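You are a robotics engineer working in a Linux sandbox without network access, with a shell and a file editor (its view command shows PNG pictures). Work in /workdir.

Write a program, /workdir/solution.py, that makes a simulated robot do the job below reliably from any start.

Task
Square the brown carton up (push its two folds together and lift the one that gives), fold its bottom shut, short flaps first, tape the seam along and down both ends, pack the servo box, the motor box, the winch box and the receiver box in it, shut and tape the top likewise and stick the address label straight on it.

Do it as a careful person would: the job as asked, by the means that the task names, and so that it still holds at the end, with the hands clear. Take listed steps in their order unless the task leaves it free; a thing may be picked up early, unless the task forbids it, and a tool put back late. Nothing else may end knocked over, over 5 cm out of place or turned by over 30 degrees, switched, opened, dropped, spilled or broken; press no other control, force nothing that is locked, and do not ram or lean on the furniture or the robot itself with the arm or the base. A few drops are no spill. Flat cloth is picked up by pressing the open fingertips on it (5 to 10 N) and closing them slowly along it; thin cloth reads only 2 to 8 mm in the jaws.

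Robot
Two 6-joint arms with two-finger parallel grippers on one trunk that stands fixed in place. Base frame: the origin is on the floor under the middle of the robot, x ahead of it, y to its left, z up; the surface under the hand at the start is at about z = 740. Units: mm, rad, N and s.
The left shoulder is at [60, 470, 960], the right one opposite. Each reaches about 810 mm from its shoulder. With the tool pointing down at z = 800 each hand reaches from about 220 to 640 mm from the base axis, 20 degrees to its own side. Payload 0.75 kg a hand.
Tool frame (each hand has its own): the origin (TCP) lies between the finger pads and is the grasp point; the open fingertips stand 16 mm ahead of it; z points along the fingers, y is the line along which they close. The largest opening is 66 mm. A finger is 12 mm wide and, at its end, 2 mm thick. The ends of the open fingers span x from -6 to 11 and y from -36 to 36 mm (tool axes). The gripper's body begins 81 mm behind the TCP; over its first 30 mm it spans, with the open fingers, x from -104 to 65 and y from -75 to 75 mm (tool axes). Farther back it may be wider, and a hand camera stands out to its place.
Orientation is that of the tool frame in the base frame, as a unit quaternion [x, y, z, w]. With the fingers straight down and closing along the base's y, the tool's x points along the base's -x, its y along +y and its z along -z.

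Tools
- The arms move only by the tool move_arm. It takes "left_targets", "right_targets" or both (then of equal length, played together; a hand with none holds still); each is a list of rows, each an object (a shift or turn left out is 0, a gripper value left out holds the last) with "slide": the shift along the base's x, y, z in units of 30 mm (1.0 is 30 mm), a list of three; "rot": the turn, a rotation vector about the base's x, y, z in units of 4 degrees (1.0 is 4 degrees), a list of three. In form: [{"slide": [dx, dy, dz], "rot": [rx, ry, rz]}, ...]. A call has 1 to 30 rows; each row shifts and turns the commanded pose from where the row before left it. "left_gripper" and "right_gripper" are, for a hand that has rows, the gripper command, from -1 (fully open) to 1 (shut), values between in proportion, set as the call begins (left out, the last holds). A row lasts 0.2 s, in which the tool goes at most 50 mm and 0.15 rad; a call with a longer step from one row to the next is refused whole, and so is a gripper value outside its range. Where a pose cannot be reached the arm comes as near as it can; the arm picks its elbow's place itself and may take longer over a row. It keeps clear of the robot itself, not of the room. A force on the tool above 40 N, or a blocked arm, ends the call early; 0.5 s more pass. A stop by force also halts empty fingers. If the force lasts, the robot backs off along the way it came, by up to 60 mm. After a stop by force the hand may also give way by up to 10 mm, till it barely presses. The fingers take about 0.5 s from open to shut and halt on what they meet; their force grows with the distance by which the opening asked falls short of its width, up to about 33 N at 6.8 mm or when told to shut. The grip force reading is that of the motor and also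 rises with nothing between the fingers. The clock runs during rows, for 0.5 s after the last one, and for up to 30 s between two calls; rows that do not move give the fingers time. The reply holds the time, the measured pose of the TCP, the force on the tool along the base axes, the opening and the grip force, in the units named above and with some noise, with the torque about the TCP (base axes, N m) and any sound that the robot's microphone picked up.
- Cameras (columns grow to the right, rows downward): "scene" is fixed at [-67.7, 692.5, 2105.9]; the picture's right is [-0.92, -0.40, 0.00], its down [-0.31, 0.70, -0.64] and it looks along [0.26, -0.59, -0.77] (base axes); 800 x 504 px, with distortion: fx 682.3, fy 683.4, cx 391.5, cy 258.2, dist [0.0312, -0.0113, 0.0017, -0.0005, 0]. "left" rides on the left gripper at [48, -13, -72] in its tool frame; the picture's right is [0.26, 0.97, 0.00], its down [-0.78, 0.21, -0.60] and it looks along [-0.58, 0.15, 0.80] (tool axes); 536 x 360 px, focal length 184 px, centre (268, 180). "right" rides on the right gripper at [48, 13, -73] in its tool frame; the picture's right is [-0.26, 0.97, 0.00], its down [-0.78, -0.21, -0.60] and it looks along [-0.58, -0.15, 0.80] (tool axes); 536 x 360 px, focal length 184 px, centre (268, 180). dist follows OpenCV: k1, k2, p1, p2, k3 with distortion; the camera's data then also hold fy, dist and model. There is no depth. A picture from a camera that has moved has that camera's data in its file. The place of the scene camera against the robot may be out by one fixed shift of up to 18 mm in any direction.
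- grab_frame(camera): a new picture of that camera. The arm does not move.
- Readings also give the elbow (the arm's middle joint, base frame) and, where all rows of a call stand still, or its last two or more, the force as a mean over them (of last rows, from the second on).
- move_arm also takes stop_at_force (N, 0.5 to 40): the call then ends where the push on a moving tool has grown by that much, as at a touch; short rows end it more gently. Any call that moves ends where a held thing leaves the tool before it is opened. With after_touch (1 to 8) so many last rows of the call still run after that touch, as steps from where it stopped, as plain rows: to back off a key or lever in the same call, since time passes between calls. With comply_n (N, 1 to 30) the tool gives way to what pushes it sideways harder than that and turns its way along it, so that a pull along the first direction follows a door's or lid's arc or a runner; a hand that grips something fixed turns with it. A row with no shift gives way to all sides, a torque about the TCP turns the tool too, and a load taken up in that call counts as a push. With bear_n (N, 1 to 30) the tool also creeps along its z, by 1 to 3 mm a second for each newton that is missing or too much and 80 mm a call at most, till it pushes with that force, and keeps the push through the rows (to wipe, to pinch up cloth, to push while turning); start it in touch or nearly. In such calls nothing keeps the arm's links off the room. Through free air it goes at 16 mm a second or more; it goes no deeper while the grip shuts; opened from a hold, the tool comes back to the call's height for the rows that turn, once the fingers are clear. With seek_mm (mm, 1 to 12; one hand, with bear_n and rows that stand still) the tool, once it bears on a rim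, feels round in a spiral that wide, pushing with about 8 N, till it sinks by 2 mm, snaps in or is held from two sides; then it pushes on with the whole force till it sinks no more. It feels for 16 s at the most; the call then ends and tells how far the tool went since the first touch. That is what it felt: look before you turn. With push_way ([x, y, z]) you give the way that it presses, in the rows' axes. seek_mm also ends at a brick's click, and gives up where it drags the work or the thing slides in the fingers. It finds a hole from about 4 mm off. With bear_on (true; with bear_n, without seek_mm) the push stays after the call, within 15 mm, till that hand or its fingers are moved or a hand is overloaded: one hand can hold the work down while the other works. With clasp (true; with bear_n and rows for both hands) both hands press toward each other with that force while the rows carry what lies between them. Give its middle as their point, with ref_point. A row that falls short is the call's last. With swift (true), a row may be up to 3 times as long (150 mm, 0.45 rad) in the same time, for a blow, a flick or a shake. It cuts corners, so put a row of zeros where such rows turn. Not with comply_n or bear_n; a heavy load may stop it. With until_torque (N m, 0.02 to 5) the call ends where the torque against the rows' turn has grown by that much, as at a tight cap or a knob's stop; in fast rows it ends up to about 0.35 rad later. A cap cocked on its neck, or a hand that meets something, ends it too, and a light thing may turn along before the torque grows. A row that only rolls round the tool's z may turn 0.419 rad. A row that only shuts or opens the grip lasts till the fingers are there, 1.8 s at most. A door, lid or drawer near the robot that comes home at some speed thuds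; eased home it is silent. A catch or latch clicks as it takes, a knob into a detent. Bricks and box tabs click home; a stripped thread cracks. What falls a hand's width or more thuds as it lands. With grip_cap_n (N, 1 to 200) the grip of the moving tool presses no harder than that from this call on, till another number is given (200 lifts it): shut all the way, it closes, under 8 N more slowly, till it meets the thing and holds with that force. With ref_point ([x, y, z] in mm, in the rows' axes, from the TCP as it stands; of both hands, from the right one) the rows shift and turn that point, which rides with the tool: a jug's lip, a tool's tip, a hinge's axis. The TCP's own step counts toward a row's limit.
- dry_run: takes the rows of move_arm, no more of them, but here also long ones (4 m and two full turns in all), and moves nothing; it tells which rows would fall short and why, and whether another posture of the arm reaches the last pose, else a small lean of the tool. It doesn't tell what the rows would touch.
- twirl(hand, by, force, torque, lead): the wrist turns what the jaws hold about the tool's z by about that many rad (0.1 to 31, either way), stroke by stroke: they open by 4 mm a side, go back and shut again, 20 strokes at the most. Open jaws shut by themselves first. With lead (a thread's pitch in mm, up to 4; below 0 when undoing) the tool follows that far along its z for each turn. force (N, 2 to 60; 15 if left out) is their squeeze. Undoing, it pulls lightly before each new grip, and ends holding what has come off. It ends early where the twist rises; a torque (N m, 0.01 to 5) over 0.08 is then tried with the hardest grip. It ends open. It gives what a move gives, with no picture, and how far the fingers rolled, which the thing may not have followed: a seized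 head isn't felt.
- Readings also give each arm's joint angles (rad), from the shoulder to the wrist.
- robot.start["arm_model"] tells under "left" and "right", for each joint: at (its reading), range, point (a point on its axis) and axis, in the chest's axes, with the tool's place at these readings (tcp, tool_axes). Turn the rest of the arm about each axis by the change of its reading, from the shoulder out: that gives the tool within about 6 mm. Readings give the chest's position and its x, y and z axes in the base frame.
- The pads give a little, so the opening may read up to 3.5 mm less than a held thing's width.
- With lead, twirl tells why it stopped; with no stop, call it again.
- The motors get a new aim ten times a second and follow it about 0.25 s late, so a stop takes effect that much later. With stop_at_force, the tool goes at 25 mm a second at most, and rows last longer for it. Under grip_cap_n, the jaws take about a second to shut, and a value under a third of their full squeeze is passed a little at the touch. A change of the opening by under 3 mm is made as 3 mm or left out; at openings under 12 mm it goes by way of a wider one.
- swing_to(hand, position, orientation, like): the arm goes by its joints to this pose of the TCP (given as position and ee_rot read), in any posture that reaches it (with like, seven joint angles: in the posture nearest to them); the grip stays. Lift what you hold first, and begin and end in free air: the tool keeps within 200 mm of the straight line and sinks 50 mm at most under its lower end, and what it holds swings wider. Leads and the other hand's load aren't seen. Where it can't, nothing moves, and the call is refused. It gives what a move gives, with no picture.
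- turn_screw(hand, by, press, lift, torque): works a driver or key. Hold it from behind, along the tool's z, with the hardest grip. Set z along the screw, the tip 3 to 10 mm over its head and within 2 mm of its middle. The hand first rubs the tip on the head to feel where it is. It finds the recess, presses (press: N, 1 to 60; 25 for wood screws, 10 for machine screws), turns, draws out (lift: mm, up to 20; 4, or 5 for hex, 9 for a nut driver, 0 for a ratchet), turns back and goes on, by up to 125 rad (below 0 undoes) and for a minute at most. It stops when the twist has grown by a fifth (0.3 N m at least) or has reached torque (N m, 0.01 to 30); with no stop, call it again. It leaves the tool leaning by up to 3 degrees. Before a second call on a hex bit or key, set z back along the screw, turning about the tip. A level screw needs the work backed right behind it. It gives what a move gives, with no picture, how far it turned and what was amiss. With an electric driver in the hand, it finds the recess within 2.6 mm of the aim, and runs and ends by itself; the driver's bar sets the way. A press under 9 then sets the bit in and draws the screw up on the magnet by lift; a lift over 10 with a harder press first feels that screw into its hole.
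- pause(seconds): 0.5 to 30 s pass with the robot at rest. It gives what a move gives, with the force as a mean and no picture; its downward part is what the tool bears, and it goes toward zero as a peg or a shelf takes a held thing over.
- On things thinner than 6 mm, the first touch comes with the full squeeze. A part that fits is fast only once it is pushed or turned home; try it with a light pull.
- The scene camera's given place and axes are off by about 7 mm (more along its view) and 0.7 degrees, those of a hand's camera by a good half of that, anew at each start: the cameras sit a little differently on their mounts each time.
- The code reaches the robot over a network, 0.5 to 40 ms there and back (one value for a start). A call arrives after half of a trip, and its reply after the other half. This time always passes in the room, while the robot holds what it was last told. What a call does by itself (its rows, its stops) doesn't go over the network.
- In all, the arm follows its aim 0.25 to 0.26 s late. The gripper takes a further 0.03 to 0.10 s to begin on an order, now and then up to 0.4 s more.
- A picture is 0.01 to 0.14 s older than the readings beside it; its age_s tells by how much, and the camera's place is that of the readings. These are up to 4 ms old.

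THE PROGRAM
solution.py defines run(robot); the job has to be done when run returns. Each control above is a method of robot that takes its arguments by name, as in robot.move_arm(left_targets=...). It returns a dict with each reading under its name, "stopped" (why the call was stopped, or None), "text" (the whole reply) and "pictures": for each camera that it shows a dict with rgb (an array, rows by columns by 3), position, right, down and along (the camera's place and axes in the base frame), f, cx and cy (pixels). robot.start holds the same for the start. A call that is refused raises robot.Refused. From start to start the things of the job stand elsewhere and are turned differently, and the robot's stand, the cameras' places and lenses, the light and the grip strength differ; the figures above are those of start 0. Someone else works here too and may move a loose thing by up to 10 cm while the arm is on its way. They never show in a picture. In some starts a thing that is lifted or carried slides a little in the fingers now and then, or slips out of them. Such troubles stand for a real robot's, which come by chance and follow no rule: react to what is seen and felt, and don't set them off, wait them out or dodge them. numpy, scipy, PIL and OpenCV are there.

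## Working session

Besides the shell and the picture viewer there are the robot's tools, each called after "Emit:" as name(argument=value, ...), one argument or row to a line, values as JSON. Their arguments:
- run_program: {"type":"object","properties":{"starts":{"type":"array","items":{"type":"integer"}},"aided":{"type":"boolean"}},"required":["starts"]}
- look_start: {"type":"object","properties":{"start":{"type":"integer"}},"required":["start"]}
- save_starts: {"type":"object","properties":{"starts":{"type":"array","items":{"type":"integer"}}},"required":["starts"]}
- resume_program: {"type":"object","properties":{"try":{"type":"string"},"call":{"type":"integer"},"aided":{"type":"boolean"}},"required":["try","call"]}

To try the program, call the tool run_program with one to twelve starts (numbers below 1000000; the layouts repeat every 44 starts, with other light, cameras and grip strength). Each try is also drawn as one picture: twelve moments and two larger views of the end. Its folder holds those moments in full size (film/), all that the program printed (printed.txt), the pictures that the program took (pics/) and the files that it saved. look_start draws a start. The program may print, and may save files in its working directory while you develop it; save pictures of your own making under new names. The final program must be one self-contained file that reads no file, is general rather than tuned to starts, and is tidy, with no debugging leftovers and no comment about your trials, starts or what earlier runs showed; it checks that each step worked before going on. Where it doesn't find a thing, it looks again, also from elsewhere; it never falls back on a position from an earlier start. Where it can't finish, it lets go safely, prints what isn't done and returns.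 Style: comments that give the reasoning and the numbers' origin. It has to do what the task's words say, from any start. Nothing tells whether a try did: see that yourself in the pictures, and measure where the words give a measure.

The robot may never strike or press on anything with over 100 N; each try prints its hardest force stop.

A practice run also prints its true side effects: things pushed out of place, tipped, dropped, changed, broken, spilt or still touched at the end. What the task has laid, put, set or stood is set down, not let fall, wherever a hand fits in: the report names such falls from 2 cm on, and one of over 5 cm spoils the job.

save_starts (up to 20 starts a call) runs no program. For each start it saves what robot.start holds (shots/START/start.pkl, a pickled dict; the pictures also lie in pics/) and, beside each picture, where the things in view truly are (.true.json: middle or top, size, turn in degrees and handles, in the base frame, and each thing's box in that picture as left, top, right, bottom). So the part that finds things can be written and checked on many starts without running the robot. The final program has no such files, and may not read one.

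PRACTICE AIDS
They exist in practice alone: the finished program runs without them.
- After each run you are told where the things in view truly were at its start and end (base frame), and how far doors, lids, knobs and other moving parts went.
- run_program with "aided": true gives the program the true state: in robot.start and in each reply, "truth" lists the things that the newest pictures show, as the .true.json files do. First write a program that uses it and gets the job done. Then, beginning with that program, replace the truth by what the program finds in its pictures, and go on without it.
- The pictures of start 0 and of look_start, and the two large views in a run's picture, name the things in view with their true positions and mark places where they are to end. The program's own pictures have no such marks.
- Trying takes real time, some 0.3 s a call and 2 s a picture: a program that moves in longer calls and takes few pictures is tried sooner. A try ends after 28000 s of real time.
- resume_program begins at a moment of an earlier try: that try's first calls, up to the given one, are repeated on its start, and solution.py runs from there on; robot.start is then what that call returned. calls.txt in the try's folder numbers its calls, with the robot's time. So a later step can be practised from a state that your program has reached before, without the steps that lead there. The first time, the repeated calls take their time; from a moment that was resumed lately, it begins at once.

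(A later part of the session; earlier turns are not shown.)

```bash
cd /workdir && ls runs | tail -8; ls runs/126_start61 | head -20; sed -n 100,106p runs/126_start61/calls.txt | cut -c1-400; ls runs/126_start61/pics | head -5; df -h . | tail -1; cat src/lib.py | sed -n 1,179p
```

```text
124_start61
125_start61
126_start45
126_start51
126_start60
126_start61
127_start61
128_start61
calls.txt
film
film.png
log.txt
pics
printed.txt
rec.pkl
solution.py
100 184.9 s grab_frame
101 184.9 s grab_frame
102 185.0 s grab_frame
103 186.8 s move_arm
104 191.6 s move_arm
105 192.3 s move_arm
106 193.1 s move_arm
000_left.json
000_left.png
000_right.json
000_right.png
000_scene.json
/dev/vda        252G   16G   66G  19% /
# development loader and harness: all parts in one namespace
import glob as _g, os as _o, pickle, time, sys, re as _re, copy as _copy, traceback
SRC=_o.environ.get('SRC','/workdir/src')
for _f in sorted(_g.glob(SRC+'/p[0-9]*.py')):
    exec(compile(open(_f).read(), _f, 'exec'), globals())
np.set_printoptions(precision=1, suppress=True, linewidth=170)
def I(v): return str(np.round(v).astype(int).tolist()).replace(' ','')
def load(f): return pickle.load(open(f,'rb'))
def loads(f):
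    with open(f,'rb') as h:
        while True:
            try: yield pickle.load(h)
            except EOFError: return
_print=print
TR={}; FRESH={}; LOG=[None]
def log(*a):
    if LOG[0]: print(*a,file=LOG[0],flush=True)
    else: print(*a,flush=True)
class Spy:
    """counts calls, keeps the truth, logs odd lines"""
    def __init__(s,robot,n=0): s.r=robot; s.n=n; s.start=robot.start; s.Refused=robot.Refused; s.t=0; s.see(robot.start)
    def see(s,r):
        new={t['name']:t for t in r.get('truth',[])}; FRESH.update(new); TR.update(new); s.t=r.get('time_s',s.t)
    def __getattr__(s,k):
        def f(**a):
            s.n+=1; s.args=a
            if k!='grab_frame' and s.looked: FRESH.clear()
            s.looked=k=='grab_frame'; r=getattr(s.r,k)(**a); s.see(r)
            if k!='grab_frame':
                for l in r.get('text','').split('\n'):
                    if l.startswith('stopped'): l=l[:95]+' L%s R%s'%(I(r['left_wrist_force']),I(r['right_wrist_force']))
                    if l.strip() and not l.startswith(('left','right','chest','time_s','stops so far')): log(f'   >>{s.n}',l[:200])
            else:
                for p in r['pictures'].values(): p['call']=s.n
            return r
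        return f
    looked=False
TNAME={'board':'goods board','feeder':'address label','label':'address label','loose label':'address label','tape gun':'red tape gun'}
def tfit(T):
    W={n.split()[2]:t for n,t in T.items() if n.endswith('wall')}
    th=[t['now'] if w!='back' else 180-t['now'] for w,t in W.items()]
    if not th: return None
    th=th[0]*RAD
    folds={(w,e):TR.get(f'brown carton {w} {e} flap',{'now':0})['now']*RAD for w in WALLS for e in ('top','bottom')}
    pl=Carton(Pose(),th,folds).plates(); A=[];B=[]
    for n,t in T.items():
        k=n.split()[2:]
        if n=='brown carton': key='front'
        elif n.endswith('wall'): key=k[0]
        elif n.endswith('flap'): key=(k[0],k[1])
        else: continue
        p,l,h=pl[key]; A.append(p([h/2,0,0])); B.append(t['centre'])
    A=np.array(A);B=np.array(B,float)
    if th<10*RAD and 'brown carton' in TR: return Carton(tpose(TR['brown carton'],740),th,folds)
    if len(A)<4: return None
    R=Rot.align_vectors(B-B.mean(0),A-A.mean(0))[0].as_matrix()
    return Carton(Pose(B.mean(0)-R@A.mean(0),R),th,folds)
def tpose(t,z=None):
    c=np.array(t['centre'],float)
    if z is not None: c[2]=z
    return Pose(c,rz((t['yaw']+90*('gun' not in t['name']))*RAD))
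def cs(c): return f"{(c.up or 'l')[0]}{I(c.middle)} y{c.yaw/RAD:.0f} W{c.shear/RAD:.0f} "+' '.join(f'{k[0][0]}{k[1][0]}{v/RAD:.0f}' for k,v in c.folds.items() if abs(v)>4*RAD and not(c.up and k[1]!=c.up and v>1.3))
def state(job,name):
    if name=='carton':
        c=job.carton; t=tfit(FRESH); s=cs(c)
        if t:
            s+=f' | err{I(c.middle-t.middle-job.gauge)} y{-c.swing_to(t.yaw)/RAD:.0f} W{(c.shear-t.shear)/RAD:.0f} '+' '.join(f'{k[0][0]}{k[1][0]}={v/RAD:.0f}' for k,v in t.folds.items() if abs(v-c.folds.get(k,0))>7*RAD and f'brown carton {k[0]} {k[1]} flap' in FRESH)
            if t.up!=c.up or max(np.abs(t.pose.R[2]))<.998: s+=' TILT'+str(t.pose.R[2].round(2))
        return s
    p=job.pose(name); s=f'{I(p.p)} y{p.yaw/RAD:.0f}'; t=FRESH.get(TNAME.get(name,name))
    if name in job.held: h=job.held[name][1]; s+=f' held{I(h.p)}'+(I(turn_of(h.R@gun_grip(0).R)/RAD) if 'gun' in name else '')
    if t: s+=f" | err{I(p.p-t['centre']-job.gauge)} y{((p.yaw-tpose(t).yaw)/RAD+90)%180-90:.0f}"
    return s
def unlean(R):
    z=R[:,2]; az=np.arctan2(z[1],z[0])/RAD; t=np.arccos(np.clip(-z[2],-1,1))/RAD; M=lean(az,t,0).T@R
    return round(az),round(t),round(np.arctan2(M[1,0],M[0,0])/RAD)
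def frozen(job):
    b=job.body; r,rep=b.robot,b.reply; b.robot=b.reply=None; d=pickle.dumps(job); b.robot,b.reply=r,rep; return d
REC=[None]; PEEK=set(); PEEK_CAMS=['scene']; PEEK_ROWS=[30]
def record(*a):
    if REC[0]: pickle.dump(a,REC[0]); REC[0].flush()
def wrap(owner,name,make):
    if owner: setattr(owner,name,make(getattr(owner,name)))
    else: globals()[name]=make(globals()[name])
Job.gauge=np.zeros(3)
def instrument():
    def view(f):
        def g(eyes,name,pic,arms):
            v=f(eyes,name,pic,arms); v.call=pic.get('call'); v.name=name
            record('shot',v.call,name,dict(pic,rgb=cv2.imencode('.png',pic['rgb'])[1]),arms,dict(FRESH)); return v
        return g
    wrap(Eyes,'view',view)
    def seeing(tag):
        def make(f):
            def g(job,name,views,*a):
                record(tag,job.body.robot.n,name,[v.call for v in views],[x for x in a if not isinstance(x,Match)],frozen(job),dict(FRESH)); t=time.process_time(); m=f(job,name,views,*a)
                if tag=='hunt': log(f"  {job.body.robot.n} hunt {name.split()[-1 if 'gun' in name else 0]} {''.join(v.name[0] for v in views)} {'found' if m else 'no'}",state(job,name) if m else ''); return m
                log(f"  {job.body.robot.n} {tag} {name.split()[-1 if 'gun' in name else 0]} {''.join(v.name[0] for v in views)} {m.shown:.0f}/{m.part*100:.0f}%/{m.doubt:.1f}{'' if m.sure else '!'}",state(job,name),*[f'{time.process_time()-t:.0f}s']*(tag=='hunt')); return m
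            return g
        return make
    wrap(Job,'track',seeing('track')); wrap(Job,'hunt',seeing('hunt'))
    def enter(f):
        def g(job,p):
            if p.room<6 or min(map(p.arm.slack,p.path))<15: log('    ',p.arm.hand,'room',round(p.room),unlean(p.path[0].R),'slack',round(min(map(p.arm.slack,p.path))),'q5',round(p.posture[4],1))
            return f(job,p)
        return g
    wrap(Job,'enter',enter)
    def take(f):
        def g(b,reply):
            pre=[(a.q.copy(),a.lag.copy()) for a in b.arms] if hasattr(b.left,'q') else None; f(b,reply); r=b.robot
            if pre and hasattr(r,'args'):
                record('call',r.n,r.args,{k:v for k,v in reply.items() if k not in('pictures','truth')},{a.hand:(*p,a.q.copy(),a.goal,a.pose,a.follow(a.goal,a.joints)-a.offset) for a,p in zip(b.arms,pre)},[(x.name,x.lineno) for x in traceback.extract_stack() if 'p8_' in x.filename])
                if PEEK and any(x.name in PEEK for x in traceback.extract_stack()) and not any(x.name in('travel','look') for x in traceback.extract_stack()):
                    n=r.n; FRESH.clear()
                    for c in PEEK_CAMS: b.job.eyes.view(*b.job.eyes.shoot(c))
                    t=tfit(FRESH)
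                    if t: log(f'     peek {n}',cs(t),'TILT'+str(t.pose.R[2].round(2)) if max(np.abs(t.pose.R[2]))<.999 else '')
        return g
    wrap(Body,'take',take)
    def step(n):
        def make(f):
            def g(job,*a):
                r=job.body.robot; log(f'{r.n} t{r.t:.0f} {n}',*[x if isinstance(x,(str,int)) else I(x) if isinstance(x,np.ndarray) else '' for x in a]); record('ck',r.n,n,frozen(job),dict(TR))
                globals()['ROWS']=PEEK_ROWS[0] if n in PEEK else 30
                try: return f(job,*a)
                except Trouble as e:
                    if not hasattr(e,'told'): e.told=1; log(f'  !!{r.n} {n}:',repr(e),'line',[x.lineno for x in traceback.extract_tb(e.__traceback__) if 'p8_' in x.filename])
                    raise
            return g
        return make
    for n in 'drag_flat make_room crack_carton open_carton tip_up square_up draw_square crease_short shift_carton fold_shorts fold_first_long fold_second_long hold_seam take_gun run_tape put_gun_back put_box_back check_tape slide_shut lay_down pack_box take_label stick_label press_on return_gun'.split(): wrap(None,n,step(n))
def rundir(run): return (_g.glob(f'/workdir/runs/{run}')+_g.glob(f'/workdir/runs/{run.replace("/","_start")}')+_g.glob(f'/workdir/runs/{run}_*'))[0]
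class Rec:
    '''a run's records, for work offline'''
    def __init__(s,run):
        s.all=list(loads(rundir(run)+'/rec.pkl')); s.shots={r[1]:r for r in s.all if r[0]=='shot'}; s.seen=[r for r in s.all if r[0] in('track','hunt')]
    def shot(s,n):
        _,_,name,pic,arms,_=s.shots[n]; return name,dict(pic,rgb=cv2.imdecode(pic['rgb'],1)),arms
    def at(s,n,k=0):
        '''job, name, views of the k-th track/hunt record at call n'''
        r=[r for r in s.seen if r[1]==n][k]; job=pickle.loads(r[5]); FRESH.clear(); FRESH.update(r[6])
        for m,x in s.shots.items():
            if m<=n: TR.update(x[5])
        return job,r[2],s.views(job,r[3])
    def views(s,job,calls):
        vs=[job.eyes.view(*s.shot(c)) for c in calls]
        for v,c in zip(vs,calls): v.call=c; v.name=s.shots[c][2]
        return vs
def restore(robot,run,n):
    ck=[r for r in loads(rundir(run)+'/rec.pkl') if r[0]=='ck' and r[1]==n][0]
    job=pickle.loads(ck[3]); TR.update(ck[4]); job.body.robot=Spy(robot,n); return job
class Abort(Exception): pass
LIMIT=[5]; FAILS=Counter()
def drive(robot,first=0,last=99,resume=None,before=None):
    globals()['print']=lambda *a,**k:_print(*a,**{'file':LOG[0],**k})
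    LOG[0]=open('log.txt','w'); REC[0]=open('rec.pkl','wb'); instrument(); t0=time.time()
    def fh(f):
        def g(job):
            FAILS['all']+=1
            if FAILS['all']>=LIMIT[0]: raise Abort('too many troubles')
            f(job)
        return g
    wrap(None,'free_hands',fh)
    try:
        job=restore(robot,*resume) if resume else Job(Spy(robot))
        job.body.job=job
        for a in job.body.arms: a.bearing=getattr(a,'bearing',False)
        if before: before(job)
        for k,(what,nxt) in list(enumerate(STAGES))[first:last]:
            record('ck',job.body.robot.n,what,frozen(job),dict(TR)); log(f'== {job.body.robot.n} stage {k} {what}'); pursue(job,nxt)
            if k==0:
                t=TR.get('brown carton')
                if t: job.gauge=(job.carton.pose.p-t['centre'])*(1,1,0)
                log('gauge',I(job.gauge),*[n.split()[0][:2]+state(job,n).replace(' ','') for n in job.places])
        LIMIT[0]=99; free_hands(job); job.body.hands({arm: OPEN for arm in job.body.arms}); end='DONE'
    except Exception as e:
        end='FAILED '+repr(e)[:80]; log(traceback.format_exc(limit=-4) if not isinstance(e,(Trouble,Abort)) else '')
    log(end,f'{(time.time()-t0)/60:.0f} min cpu {time.process_time():.0f}'); _print(end)
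exec(compile(open('/workdir/src/dv.py').read(),'dv','exec'),globals())
```

```bash
cd /workdir && cat src/p1_geom.py src/p2_arm.py
```

```text
from collections import Counter, namedtuple
from copy import copy
from functools import lru_cache, partial
from itertools import product

import numpy as np
import cv2
from scipy.spatial import ConvexHull
from scipy.spatial.transform import Rotation as Rot

# ---------------------------------------------------------------- geometry

TABLE = 740.0
X, Y, Z = np.eye(3)
RAD = np.pi / 180


def vec(*a):
    return np.array(a, float)


def unit(v):
    v = np.asarray(v, float)
    return v / np.linalg.norm(v)


def rx(a):
    c, s = np.cos(a), np.sin(a)
    return np.array([[1, 0, 0], [0, c, -s], [0, s, c]])


def ry(a):
    c, s = np.cos(a), np.sin(a)
    return np.array([[c, 0, s], [0, 1, 0], [-s, 0, c]])


def rz(a):
    c, s = np.cos(a), np.sin(a)
    return np.array([[c, -s, 0], [s, c, 0], [0, 0, 1]])


def turn(w):
    return cv2.Rodrigues(np.asarray(w, float))[0]


def turn_of(R):
    return Rot.from_matrix(R).as_rotvec()


def frame(z, x=None, y=None):
    """Axes with z as given and x (or y) as near as can be to the hint."""
    z = unit(z)
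    if x is not None:
        x = unit(x - z * np.dot(x, z))
        return np.column_stack([x, np.cross(z, x), z])
    y = unit(y - z * np.dot(y, z))
    return np.column_stack([np.cross(y, z), y, z])


class Pose:
    """A rigid placement: pose @ pose composes, pose(points) carries points over."""

    def __init__(self, p=(0, 0, 0), R=None):
        self.p = np.array(p, float)
        self.R = np.eye(3) if R is None else np.array(R, float)

    def __call__(self, points):
        return np.asarray(points, float) @ self.R.T + self.p

    def __matmul__(self, other):
        return Pose(self(other.p), self.R @ other.R)

    def inv(self):
        return Pose(-self.R.T @ self.p, self.R.T)

    def local(self, points):
        return (np.asarray(points, float) - self.p) @ self.R

    def shifted(self, d):
        return Pose(self.p + d, self.R)

    def toward(self, other, t):
        return Pose(self.p + t * (other.p - self.p), turn(t * turn_of(other.R @ self.R.T)) @ self.R)

    def gap(self, other):
        return np.linalg.norm(other.p - self.p), np.linalg.norm(turn_of(other.R @ self.R.T))

    @property
    def yaw(self):
        return np.arctan2(self.R[1, 0], self.R[0, 0])


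def nudge(x):
    """A small motion from three shifts in mm and three turns in degrees."""
    return Pose(x[:3], turn(x[3:6] * RAD))


def placed(point, R, at):
    """The pose with axes R whose own point `point` lies at `at`."""
    return Pose(np.asarray(at, float) - R @ np.asarray(point, float), R)


DOWN = frame(-Z, x=-X)
TIP = vec(2, 0, 16)     # the middle between the fingertips, in the tool frame


def lean(toward, tilt, roll):
    """Tool axes: tilted from straight down toward a bearing, in degrees. Roll 0 has the camera below."""
    return rz(toward * RAD) @ ry(-tilt * RAD) @ DOWN @ rz(roll * RAD)


def leans(towards, tilts, rolls, axes=np.eye(3)):
    return [axes @ lean(*angles) for angles in product(towards, tilts, rolls)]

# ---------------------------------------------------------------- the arms' kinematics

SIDE = {'left': 1, 'right': -1}
# Links and joint ranges as in robot.start["arm_model"], without its fixed third joint. The first
# joint ends where dry_run has the arm meet the body.
UPPER, FORE, HAND = vec(60, 0, 300), 300.0, 200.0
Q_LOW = vec(-3.054, -1.815, 0.035, -3.054, -1.832, -3.054)
Q_HIGH = vec(1.91, 1.221, 3.106, 3.054, 2.199, 3.054)


def joint_room(q):
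    return min((q - Q_LOW).min(), (Q_HIGH - q).min())


class Links:
    """How an arm's six joint angles place its tool; the left arm mirrors the right."""

    def __init__(self, hand, error=Pose()):
        self.hand, self.side = hand, SIDE[hand]
        self.shoulder = Pose((60, 470 * self.side, 960)) @ error

    def chain(self, q):
        """Tool pose, elbow and wrist."""
        m = -self.side
        R = self.shoulder.R @ rz(m * q[0]) @ ry(q[1])
        elbow = self.shoulder.p + R @ UPPER
        R = R @ ry(q[2])
        wrist = elbow + R[:, 2] * FORE
        R = R @ rz(m * q[3]) @ ry(q[4]) @ rz(m * q[5])
        return Pose(wrist + R[:, 2] * HAND, R), elbow, wrist

    def forward(self, q):
        return self.chain(q)[0]

    def slack(self, pose):
        """By how many mm the arm is short of full stretch at a tool pose."""
        return np.linalg.norm(UPPER) + FORE - np.linalg.norm(pose.p - pose.R[:, 2] * HAND - self.shoulder.p)

    def inverse(self, pose):
        """Both wrist postures for a tool pose."""
        m = -self.side
        d = self.shoulder.local(pose.p - pose.R[:, 2] * HAND)
        upper, r = np.linalg.norm(UPPER), np.linalg.norm(d)
        bend = np.arccos(np.clip((r * r - upper ** 2 - FORE ** 2) / (2 * upper * FORE), -1, 1))
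        crank = np.arctan2(UPPER[0], UPPER[2])
        yaw = np.arctan2(d[1], d[0])
        q2 = (np.arctan2(np.hypot(d[0], d[1]), d[2]) - crank
              - np.arctan2(FORE * np.sin(bend), upper + FORE * np.cos(bend)))
        M = (self.shoulder.R @ rz(yaw) @ ry(q2 + bend + crank)).T @ pose.R
        return [vec(m * yaw, q2, bend + crank, m * np.arctan2(s * M[1, 2], s * M[0, 2]),
                    s * np.arccos(np.clip(M[2, 2], -1, 1)), m * np.arctan2(s * M[2, 1], -s * M[2, 0]))
                for s in (1, -1)]

    def follow(self, pose, near):
        """The posture for a pose that lies next to `near`, with the rolls unwrapped."""
        both = [near + (q - near + np.pi) % (2 * np.pi) - np.pi for q in self.inverse(pose)]
        return min(both, key=lambda q: np.abs(q - near).sum())

    def postures(self, pose):
        """The postures that reach a pose with some room to the joints' stops."""
        return [q for q in self.inverse(pose) if joint_room(q) > 0.1] if self.slack(pose) > 4 else []

    def traced(self, q, poses):
        """The postures along poses, starting next to q; None if the arm cannot follow them."""
        track = []
        for pose in poses:
            before, q = q, self.follow(pose, q)
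            if self.slack(pose) < 3 or joint_room(q) < 0.06 or (track and np.abs(q - before).max() > 0.9):
                return None
            track.append(q)
        return track

    def jacobian(self, q):
        """How the fingertips move (mm) for a radian of each joint."""
        here = self.forward(q)(TIP)
        return np.array([self.forward(q + 1e-4 * e)(TIP) - here for e in np.eye(6)]) / 1e-4

# ---------------------------------------------------------------- moving

class Trouble(Exception):
    """A step cannot be done or did not work."""


# The joints as fitted to their readings: springs that sag under the arm's weight, with a friction
# that lets them trail their aim, the more so the more they carry.
STIFF = vec(215, 215, 215, 80, 165, 80)      # N m a radian
WEIGHTS = vec(9.7, 3.8, 2.7)                 # N at elbow, wrist and tool
FRICTION, LOAD_FRICTION = vec(0.18, 0.69, 0.32, 0.16, 0.25, 0.21) * RAD, 0.41
ROWS = 30                                    # the most in one call
OPEN = 66.0


@lru_cache(maxsize=None)
def hand_balls(width):
    """The gripper as balls (x, y, z, radius) in the tool frame, from its data and its pictures."""
    balls = []
    for s in (1, -1):
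        for z, half_x, r, gap in ((14.5, 4, 1.5, 0), (8, 5, 3, 0), (-3, 7, 4.5, 1), (-14, 8, 6.5, 2),
                                  (-27, 10, 9, 3), (-42, 14, 11, 4), (-56, 17, 11, 5), (-70, 14, 11, 5)):
            balls += [(2 + x, s * (width / 2 + gap + r), z, r) for x in (-half_x, half_x)]
    balls += [(x, y, -91, 13) for x in (-12, 12) for y in np.linspace(-64, 64, 7)]       # rail
    balls += [(52, y, -82, 15) for y in (-12, 12)]                                       # camera
    balls += [(x, y, z, r) for x, z, r in ((-45, -128, 14), (-70, -128, 17), (-88, -118, 17), (-95, -107, 11))
              for y in (r - 25, 25 - r)]                                                 # its stalk
    balls += [(0, 0, z, 30) for z in (-125, -160, -195)]                                 # wrist
    return np.array(balls, float)


class Arm(Links):
    def __init__(self, hand):
        super().__init__(hand)
        self.told = Links(hand)        # the arm as the robot takes it to be
        self.offset = np.zeros(6)      # true joint angle minus its reading
        self.lag = np.zeros(6)         # aim minus reading, but for the sag
        self.goal = None               # the true pose last asked for
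        self.asked = OPEN              # the opening last asked for
        self.load = None               # balls round what it holds, in the tool frame
        self.taken_at = None           # its pose when it took that
        self.bearing = False           # whether it was left pressing down

    def correct(self, errors):
        """Takes in the errors of its six readings (degrees) and of its shoulder's pose."""
        self.offset, self.shoulder = errors[:6] * RAD, self.told.shoulder @ nudge(errors[6:])
        return self

    def holding(self, balls=None, pose=Pose()):
        """The arm as it stands now, bare or with the balls of a thing at a pose in its tool frame."""
        arm = copy(self)
        arm.load = None if balls is None else np.column_stack([pose(balls[:, :3]), balls[:, 3]])
        return arm

    def read(self, reply):
        self.q = np.array(reply[self.hand + '_joint angles'])[[0, 1, 3, 4, 5, 6]]
        self.width, self.squeeze = reply[self.hand + '_gripper_width'], reply[self.hand + '_gripper_force']

    @property
    def joints(self):
        return self.q + self.offset

    @property
    def pose(self):
        return self.forward(self.joints)

    def balls(self, q=None):
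        """Hand, load and links as balls in the base frame."""
        tool, elbow, wrist = self.chain(self.joints if q is None else q)
        own = hand_balls(round(self.width))
        own = own if self.load is None else np.vstack([own, self.load])
        t = np.linspace(0.1, 1, 7)[:, None]
        links = np.vstack([wrist + t * (elbow - wrist), elbow + t[:5] * (self.shoulder.p - elbow)])
        return np.vstack([np.column_stack([tool(own[:, :3]), own[:, 3]]), np.column_stack([links, [42.0] * len(links)])])

    def sag(self, q):
        """How far the arm's weight takes each joint past its aim."""
        def energy(q):
            tool, elbow, wrist = self.chain(q)
            return WEIGHTS @ (elbow[2], wrist[2], tool.p[2]) / 1000

        return (energy(q) - np.array([energy(q + 1e-4 * e) for e in np.eye(6)])) / 1e-4 / STIFF

    def lead(self, lag, q):
        """The part of a lag that friction accounts for. A little too small a lead converges; too large a one would hunt."""
        most = 0.9 * (FRICTION + LOAD_FRICTION * np.abs(self.sag(q)))
        return np.clip(lag, -most, most)

    def braced(self, pose, force, standing=False):
        """What to ask of the soft arm so that it is at `pose` while its tips push with `force`.

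        While the arm stands, friction carries the load on its three pitch joints.
        """
        q = self.follow(pose, self.joints)
        give = self.jacobian(q) @ force / 1000 / STIFF
        return self.forward(q + give * (vec(1, 0, 0, 1, 0, 1) if standing else 1))


class Body:
    """Both arms, commanded in true poses."""

    def __init__(self, robot):
        self.robot = robot
        self.left, self.right = self.arms = Arm('left'), Arm('right')
        self.take(robot.start)
        for arm in self.arms:
            arm.goal = arm.pose

    def take(self, reply):
        self.reply = reply
        for arm in self.arms:
            arm.read(reply)

    def call(self, control, **arguments):
        try:
            self.take(getattr(self.robot, control)(**arguments))
        except self.robot.Refused as refusal:
            raise Trouble('the robot refused a move (%s)' % refusal)

    def other(self, arm):
        return self.right if arm is self.left else self.left

    def play(self, tracks, press=(), unled=(), grips=None, rest=0, **options):
        """Runs one pose or posture a row for each arm in `tracks`; tells why it stopped, or None.

        The aim is raised by the sag, and led by the friction in the way that each joint moves.
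        An arm in `press` is meant to be held back by something, so its lag is taken as real. For
        a free arm any lag beyond the friction is a drift or a load, and is made up for.
        """
        count = max(len(t) for t in tracks.values())
        for first in range(0, count, ROWS - rest):
            call, aims = dict(options), {}
            for arm, track in tracks.items():
                q, lag = arm.q, arm.lag
                before = arm.told.forward(q + lag - arm.sag(q))
                rows = []
                for k in range(first, min(first + ROWS - rest, count)):
                    to = track[min(k, len(track) - 1)]
                    arm.goal = to if isinstance(to, Pose) else arm.forward(to)
                    step = (arm.follow(to, q + arm.offset) if isinstance(to, Pose) else to) - arm.offset - q
                    q = q + step
                    lag = arm.lead(lag + 8 * step, q) * (arm not in unled)
                    aim = arm.told.forward(q + lag - arm.sag(q))
                    slide, rot = aim.p - before.p, turn_of(aim.R @ before.R.T)
                    # A row may go 50 mm and 0.15 rad; what is left over goes into the next one.
                    part = min(1, 49 / (np.linalg.norm(slide) + 1e-9), 0.147 / (np.linalg.norm(rot) + 1e-9))
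                    before = before.toward(aim, part)
                    rows.append({'slide': (part * slide / 30).tolist(), 'rot': (part * rot / (4 * RAD)).tolist()})
                aims[arm] = arm.told.follow(before, q)
                call[arm.hand + '_targets'] = rows + [{'slide': [0, 0, 0]}] * rest
            for arm, width in (grips or {}).items():
                arm.asked = width
                call[arm.hand + '_gripper'] = float(np.clip(1 - 2 * width / OPEN, -1, 1))
            self.call('move_arm', **call)
            stopped = self.reply['stopped']
            for arm, aim in aims.items():
                lag = aim - arm.q + arm.sag(arm.q)
                arm.lag = lag if arm in press else arm.lead(lag, arm.q)
                if stopped:      # the robot then aims at where it is
                    arm.goal, arm.lag = arm.pose, arm.sag(arm.q)
            if stopped:
                return stopped
        return None

    def move(self, paths, step=30.0, **options):
        """Straight pieces through the given poses, the arms keeping time with each other."""
        tracks = {arm: [] for arm in paths}
        at = {arm: arm.goal if arm in options.get('press', ()) else arm.pose for arm in paths}
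        for k in range(max(len(p) for p in paths.values())):
            to = {arm: path[min(k, len(path) - 1)] for arm, path in paths.items()}
            gaps = [at[arm].gap(to[arm]) for arm in paths]
            n = int(np.ceil(max(1, *[max(d / step, a / min(0.12, step / 150)) for d, a in gaps])))
            for arm in paths:
                tracks[arm] += [at[arm].toward(to[arm], (i + 1) / n) for i in range(n)]
            at = to
        return self.play(tracks, **options)

    def go(self, arm, *path, within=None, **options):
        """Moves one arm; with `within` it then corrects till it is that near (mm)."""
        stopped = self.move({arm: path}, **options)
        for _ in range(4 if within else 0):
            d, a = arm.pose.gap(path[-1])
            if stopped or (d < within and a < within / 150):
                break
            stopped = self.move({arm: [path[-1]]})
        return stopped

    def carry(self, arm, path, within=2, **options):
        """Moves a hand that holds something."""
        if self.go(arm, *path, within=within, **options):
            raise Trouble('the %s hand was stopped or lost its hold' % arm.hand)

    def push(self, arm, path, **options):
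        """Moves one arm against something that holds it back."""
        if self.move({arm: path}, press=[arm], **options):
            raise Trouble('the %s hand was stopped' % arm.hand)

    def turn_wrist_over(self, arm):
        """Next to a straight wrist the tool's poses do not tell its two rolls apart, so this goes by the joints."""
        q = arm.q * vec(1, 1, 1, 1, -1, 1)
        to = arm.told.forward(q)
        self.call('swing_to', hand=arm.hand, position=to.p.tolist(), orientation=Rot.from_matrix(to.R).as_quat().tolist(),
                  like=np.insert(q, 2, 0).tolist())
        arm.goal, arm.lag = arm.pose, q - arm.q + arm.sag(arm.q)
        if np.abs(q - arm.q).max() > 0.2:
            raise Trouble('the %s wrist does not turn over' % arm.hand)

    def hands(self, widths, **options):
        """Sets the openings while the arms stand still."""
        call = {}
        for arm, width in widths.items():
            if width != arm.asked or options:
                arm.asked = width
                call[arm.hand + '_targets'] = [{'slide': [0, 0, 0]}] * 3
                call[arm.hand + '_gripper'] = float(np.clip(1 - 2 * width / OPEN, -1, 1))
        if call:
            self.call('move_arm', **call, **options)

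    def grip(self, arm, width, **options):
        self.hands({arm: width}, **options)
        return arm.width
```

```bash
cd /workdir && cat src/p3_room.py src/p4_plan.py
```

```text
# ---------------------------------------------------------------- what is in the way

class Block:
    """A box: pose of its middle and its half sizes."""

    def __init__(self, pose, size):
        self.pose, self.half = pose, np.asarray(size, float) / 2

    @property
    def height(self):
        return 2 * np.abs(self.pose.R[2]) @ self.half

    @property
    def bottom(self):
        return self.pose.p[2] - self.height / 2

    def under(self, point):
        return np.all(np.abs(self.pose.local(vec(*point[:2], self.pose.p[2]))) < self.half)


def span(pose, low, high):
    """The block between two corners given in `pose`."""
    low, high = np.asarray(low, float), np.asarray(high, float)
    return Block(pose @ Pose((low + high) / 2), np.abs(high - low))


class Blocks:
    """Many blocks, asked at once."""

    def __init__(self, blocks):
        self.R = np.array([b.pose.R for b in blocks])
        self.p = np.array([b.pose.p @ b.pose.R for b in blocks])[:, None]
        self.half = np.array([b.half for b in blocks])[:, None]

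    def clearance(self, balls):
        d = np.abs(balls[:, :3] @ self.R - self.p) - self.half
        return (np.sqrt((np.maximum(d, 0) ** 2).sum(-1)) + np.minimum(d.max(-1), 0) - balls[:, 3]).min()


def apart(a, b):
    return (np.linalg.norm(a[:, None, :3] - b[None, :, :3], axis=2) - a[:, None, 3] - b[None, :, 3]).min()


# ---------------------------------------------------------------- the carton

# Sizes between the creases, measured on the pictures. The carton's frame has its origin in the
# middle of the front wall's outer face; x runs from the bottom to the top, y along the wall to the
# left, z toward the back wall. Lying flat or squared up, its axes are about the robot's.
LONG, WIDE, HIGH, FLAP, CARD = 240.0, 170.0, 101.0, 85.0, 4.0
WALLS = ('front', 'left', 'back', 'right')


class Carton:
    """Its pose, the angle between front and left wall, and how far each flap is folded in."""

    def __init__(self, pose, shear=np.pi / 2, folds=None):
        self.pose, self.shear, self.folds = pose, shear, dict(folds or {})

    @staticmethod
    def standing(place, yaw, up, shear=np.pi / 2, folds=None):
        """On the table with the end `up` uppermost; at yaw 0 its left wall is on the left."""
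        way = 1 if up == 'bottom' else -1
        foot = HIGH / 2 + (FLAP if up == 'bottom' else CARD)
        R = rz(yaw) @ ry(way * np.pi / 2)
        return Carton(placed(Carton(Pose(), shear).middle + X * way * foot, R, vec(*place[:2], TABLE)), shear, folds)

    @property
    def middle(self):
        return self.pose([0, -WIDE / 2 * np.cos(self.shear), WIDE / 2 * np.sin(self.shear) + CARD / 2])

    @property
    def yaw(self):
        return np.arctan2(-self.pose.R[0, 1], self.pose.R[1, 1])

    @property
    def up(self):
        """The end that is uppermost, or None while it lies."""
        return None if abs(self.pose.R[2, 0]) < 0.7 else 'top' if self.pose.R[2, 0] > 0 else 'bottom'

    def swing_to(self, yaw):
        """The least turn to a yaw; the carton looks the same from the front and from behind."""
        return (yaw - self.yaw + np.pi / 2) % np.pi - np.pi / 2

    def near(self, place, yaw, mm, degrees):
        return np.linalg.norm(self.middle[:2] - place) < mm and abs(self.swing_to(yaw)) < degrees * RAD

    def moved(self, motion):
        return Carton(motion @ self.pose, self.shear, self.folds)

    def sheared(self, shear):
        """Lying, it keeps its lower wall; standing, its middle."""
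        other = Carton(self.pose, shear, self.folds)
        return other.moved(Pose(self.middle - other.middle)) if self.up else other

    @property
    def rim(self):
        """The middle of a standing carton's upper rim; x runs along the seam, away from the left arm."""
        along = self.pose.R[:, 1] * np.sign(self.pose.R[:, 1] @ vec(0.6, -0.8, 0))
        return Pose(self.middle + Z * HIGH / 2, frame(Z, x=along))

    def folded(self, folds):
        return Carton(self.pose, self.shear, {**self.folds, **folds})

    def plates(self):
        """Walls and flaps as name: (pose, length, height).

        A plate's y runs along its crease from the pose's origin, x away from it, z into the carton.
        """
        up = vec(0, -np.cos(self.shear), np.sin(self.shear)) * WIDE
        corners = [vec(0, -LONG / 2, CARD / 2), vec(0, LONG / 2, CARD / 2)]
        corners += [corners[1] + up, corners[0] + up]
        plates = {}
        for k, wall in enumerate(WALLS):
            a, b = corners[k], corners[(k + 1) % 4]
            length, short = (WIDE, True) if k % 2 else (LONG, False)
            along = (b - a) / length
            middle = self.pose @ Pose((a + b) / 2, np.column_stack([X, along, vec(0, -along[2], along[1])]))
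            plates[wall] = middle @ Pose((-HIGH / 2, 0, 0)), length, HIGH
            for end, R in (('top', np.eye(3)), ('bottom', rz(np.pi))):
                crease = Pose(R[:, 0] * (HIGH / 2 - CARD * short), R @ ry(-self.folds.get((wall, end), 0.0)))
                plates[wall, end] = middle @ crease, length - 5, FLAP
        return plates

    def plate(self, name):
        return self.plates()[name][0]

    @property
    def upper_flaps(self):
        """In the order of folding: the short ones on the left and right, then the long ones at the rim's +y and -y."""
        inward, R = {wall: self.plate(wall).R[:, 2] for wall in WALLS}, self.rim.R
        return [(max(WALLS, key=lambda wall: inward[wall] @ way), self.up) for way in (R[:, 0], -R[:, 0], -R[:, 1], R[:, 1])]

    @property
    def loose_flaps(self):
        """The upper flaps that no other one lies on."""
        flaps = self.upper_flaps if self.up else []
        return flaps[2:] if any(self.fold(flap) > 28 for flap in flaps[2:]) else flaps

    def fold(self, flap):
        """In degrees."""
        return self.folds.get(flap, 0) / RAD

    def blocks(self, without=(), only=None):
        return [span(pose, (0, -length / 2, -CARD / 2), (height, length / 2, CARD / 2))
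                for name, (pose, length, height) in self.plates().items() if name not in without and only in (None, name)]

    def encloses(self, point):
        return bool(self.up) and np.all(np.abs(self.rim.local(point)[:2]) < (LONG / 2, WIDE / 2))

# ---------------------------------------------------------------- finding a way

def between(poses, step=25.0):
    """The poses with more of them put in between."""
    out = [poses[0]]
    for a, b in zip(poses, poses[1:]):
        d, angle = a.gap(b)
        n = int(np.ceil(max(1, d / step, angle * 200 / step)))
        out += [a.toward(b, (i + 1) / n) for i in range(n)]
    return out


STAND = span(Pose(), (-400, -700, 600), (175, 700, 820))
GUARDED = Blocks([span(Pose(), (-400, -700, 600), (176, 700, 835))])


def off_guard(arm, q):
    """How clear the hand is of the zone round the stand in which the robot halts it, as dry_run tells.

    That goes by the readings, and takes hold from 2 mm before; the halt is silent, so it counts double.
    """
    balls = hand_balls(round(arm.width))
    return 2 * (GUARDED.clearance(np.column_stack([arm.told.forward(q - arm.offset)(balls[:, :3]), balls[:, 3]])) - 4)


class Space:
    """How clear an arm's postures are of the things, the table and the other arm."""

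    def __init__(self, body, arm, blocks):
        self.arm, self.other = arm, body.other(arm).balls()
        self.blocks = Blocks(list(blocks) + [span(Pose(), (-400, -1200, 600), (1400, 1200, TABLE)), STAND]
                             + [span(a.shoulder, (-100, -75, -250), (60, 75, -70)) for a in body.arms])

    def room(self, q):
        balls = self.arm.balls(q)
        return min(self.blocks.clearance(balls), apart(balls, self.other) - 10, off_guard(self.arm, q))

    def free(self, a, b, need):
        """Whether the straight way in the joints keeps the clearance that `need` asks for."""
        n = int(np.abs(b - a) @ REACH / 18) + 2
        steps = (a + t * (b - a) for t in np.random.default_rng(0).permutation(np.linspace(0, 1, n)))
        return all(self.room(q) >= need(q) for q in steps)

    def handy(self, q, like):
        """Whether rows of tool poses can lead through a posture: wrist and elbow bent, and the wrist off the shoulder's axis."""
        out = np.hypot(*self.arm.shoulder.local(self.arm.chain(q)[2])[:2])
        return joint_room(q) > 0.1 and q[4] * np.sign(like[4]) > 0.25 and q[2] > 0.6 and out > 130 and q[1] + q[2] > 0

    def way(self, a, b, margin):
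        """Postures from a to b, from two random trees. Near ends that are tight themselves the margin is eased."""
        ends = [(q, self.room(q) - 1.5) for q in (a, b)]

        def need(q):
            return min([margin] + [r + 0.04 * max(0, np.abs(q - e) @ REACH - 60) for e, r in ends])

        if self.free(a, b, need):
            return [a, b]
        rng = np.random.default_rng(1)
        trees = [[a]], [[b]]
        for k in range(4000):
            mine, theirs = trees[k % 2], trees[1 - k % 2]
            aim = mine[rng.integers(len(mine))][-1]
            if k % 3 == 0 or k < 12:      # most ways out lead up, or back along the fingers
                here = self.arm.forward(aim)
                aim = self.arm.follow(here.shifted(Z * rng.uniform(20, 120) - here.R[:, 2] * rng.uniform(0, 60)), aim)
            else:
                aim = aim + rng.normal(size=6) * rng.choice([25, 60, 130]) / REACH
            near, meet = (min(tree, key=lambda branch: np.abs(branch[-1] - aim) @ REACH) for tree in (mine, theirs))
            if self.handy(aim, a) and self.free(near[-1], aim, need):
                mine.append(near + [aim])
                if self.free(aim, meet[-1], need):
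                    path = (mine[-1] + meet[::-1])[::1 if k % 2 else -1]
                    return self.shortened(self.shortened(path, need)[::-1], need)
        raise Trouble('the %s arm finds no free way' % self.arm.hand)

    def shortened(self, path, need):
        path = [a + t * (b - a) for a, b in zip(path, path[1:]) for t in (0, 0.33, 0.67)] + path[-1:]
        kept = [0]
        while kept[-1] < len(path) - 1:
            i = kept[-1]
            kept.append(next(j for j in range(len(path) - 1, i, -1) if j == i + 1 or self.free(path[i], path[j], need)))
        return [path[i] for i in kept]

    def gate(self, a, b, margin):
        """A posture between a and b with room to swing the wrist through straight."""
        level = a[4] / (a[4] - b[4])
        for aside, lift, stretch in product((0, 0.35, 0.8), (0, 0.25, 0.5, 0.8), (0, 0.4)):
            for t in sorted(np.linspace(0, 1, 7), key=lambda t: abs(t - level)):
                ends = [a + t * (b - a) - vec(aside, lift, stretch, 0, 0, 0) for _ in range(2)]
                ends[0][4], ends[1][4] = 0.35 * np.sign(a[4]), 0.35 * np.sign(b[4])
                if self.handy(ends[0], a) and self.arm.forward(ends[0]).p[0] > 180 and self.free(*ends, lambda q: margin + 10):
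                    return ends[0]
        raise Trouble('the %s arm has no room to turn its wrist over' % self.arm.hand)


# About how far the hand's parts go, in mm, for a radian of each joint.
REACH = vec(550, 550, 450, 180, 250, 110)


def swing(body, arm, way, step=35.0):
    """Moves the arm through these postures, straight in its joints."""
    track = []
    for a, b in zip(way, way[1:]):
        poses = [arm.forward(a + t * (b - a)) for t in np.linspace(0, 1, 9)]
        d, angle = np.max([p.gap(n) for p, n in zip(poses, poses[1:])], axis=0) * 8
        n = int(np.ceil(max(1, d / step, angle * 280 / step, np.abs(b - a).max() * 250 / step)))
        track += [a + (b - a) * (i + 1) / n for i in range(n)]
    if body.play({arm: track + track[-1:]}):
        raise Trouble('the %s arm met something on its way' % arm.hand)


def retreat(body, arm, *shifts, step=18.0):
    """Takes the fingertips away by these steps, rising over the stand. A wrist that would come straight or to a stop is kept stiff."""
    way = [arm.joints]
    for shift in shifts:
        n = int(np.linalg.norm(shift) / 20) + 1
        for _ in range(n):
            before = way[-1]
            aim = arm.forward(before).shifted(shift / n)
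            aim = next((aim.shifted(Z * up) for up in range(0, 60, 5) if off_guard(arm, arm.follow(aim.shifted(Z * up), before)) > 4), aim)
            q = arm.follow(aim, before)
            if (q[4] * np.sign(before[4]) < min(0.3, abs(before[4])) or joint_room(q) < min(0.08, joint_room(before))
                    or arm.slack(aim) < 8):
                q = before.copy()
                for _ in range(5):
                    J = arm.jacobian(q)[:3]
                    q[:3] += np.linalg.solve(J @ J.T + 900 * np.eye(3), J @ (aim(TIP) - arm.forward(q)(TIP)))
            way.append(q)
    swing(body, arm, way, step + 3)


def travel(body, arm, goal, blocks, margin=22.0, within=None, step=35.0):
    """Takes the arm round the things to a posture, or to a pose in the nearest posture."""
    if isinstance(goal, Pose):
        choice = arm.postures(goal)
        if not choice:
            raise Trouble('the %s arm cannot reach its place' % arm.hand)
        goal = min(choice, key=lambda q: np.abs(q - arm.joints) @ REACH)
    space = Space(body, arm, blocks)
    if arm.joints[4] * goal[4] < 0:
        swing(body, arm, space.way(arm.joints, space.gate(arm.joints, goal, margin), margin), step)
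        body.turn_wrist_over(arm)
    swing(body, arm, space.way(arm.joints, goal, margin), step)
    if within:
        end = arm.forward(goal)
        if max(np.multiply(arm.pose.gap(end), (1, 150))) > within:
            body.go(arm, end, within=within)


Plan = namedtuple('Plan', 'arm path posture room')


def choose(body, arm, options, blocks, work=(), beyond=(), enough=15.0, step=30.0):
    """The best of several lists of poses, with the posture to begin it in and its clearance.

    `blocks` must be kept clear of all along; `work` is what the fingers are meant to touch, so only
    the rest of the hand must keep clear of it, and only in the first two poses. Poses `beyond`
    the path's end need only be within reach.
    """
    space = Space(body, arm, blocks)
    work = Blocks(work) if work else None
    best = None
    for poses in options:
        for q in arm.postures(poses[0]):
            dense = between(poses, step)
            track = arm.traced(q, dense)
            if not track or not arm.traced(track[-1], between([poses[-1], *beyond], step)):
                continue
            # Soft joints track badly at full stretch, next to a stop and with a straight wrist.
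            score = -np.abs(q - arm.joints) @ REACH / 700
            score -= max(0, 35 - min(arm.slack(p) for p in poses)) / 4
            score -= max(0, 0.3 - min(joint_room(t) for t in track)) * 25
            score -= max(0, 0.4 - min(abs(t[4]) for t in track)) * 50
            room = enough
            for k, t in enumerate(track):
                if best and score + room < best[0]:
                    break
                balls = arm.balls(t)
                body_balls = balls[balls[:, 3] > 6]
                room = min(room, space.blocks.clearance(body_balls), apart(balls, space.other) - 5, off_guard(arm, t))
                if work and k <= len(between(poses[:2], step)) - 1:
                    room = min(room, work.clearance(balls[balls[:, 3] > 11.5]))
            if not best or score + room > best[0]:
                best = score + room, Plan(arm, poses, q, room)
    if not best:
        raise Trouble('the %s arm has no posture for its next step' % arm.hand)
    return best[1]


def possible(plan, cases):
    """What `plan` gives for those cases that it can deal with."""
    found = []
    for case in cases:
        try:
            found.append(plan(case))
        except Trouble as trouble:
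            last = trouble
    if not found:
        raise last
    return found
```

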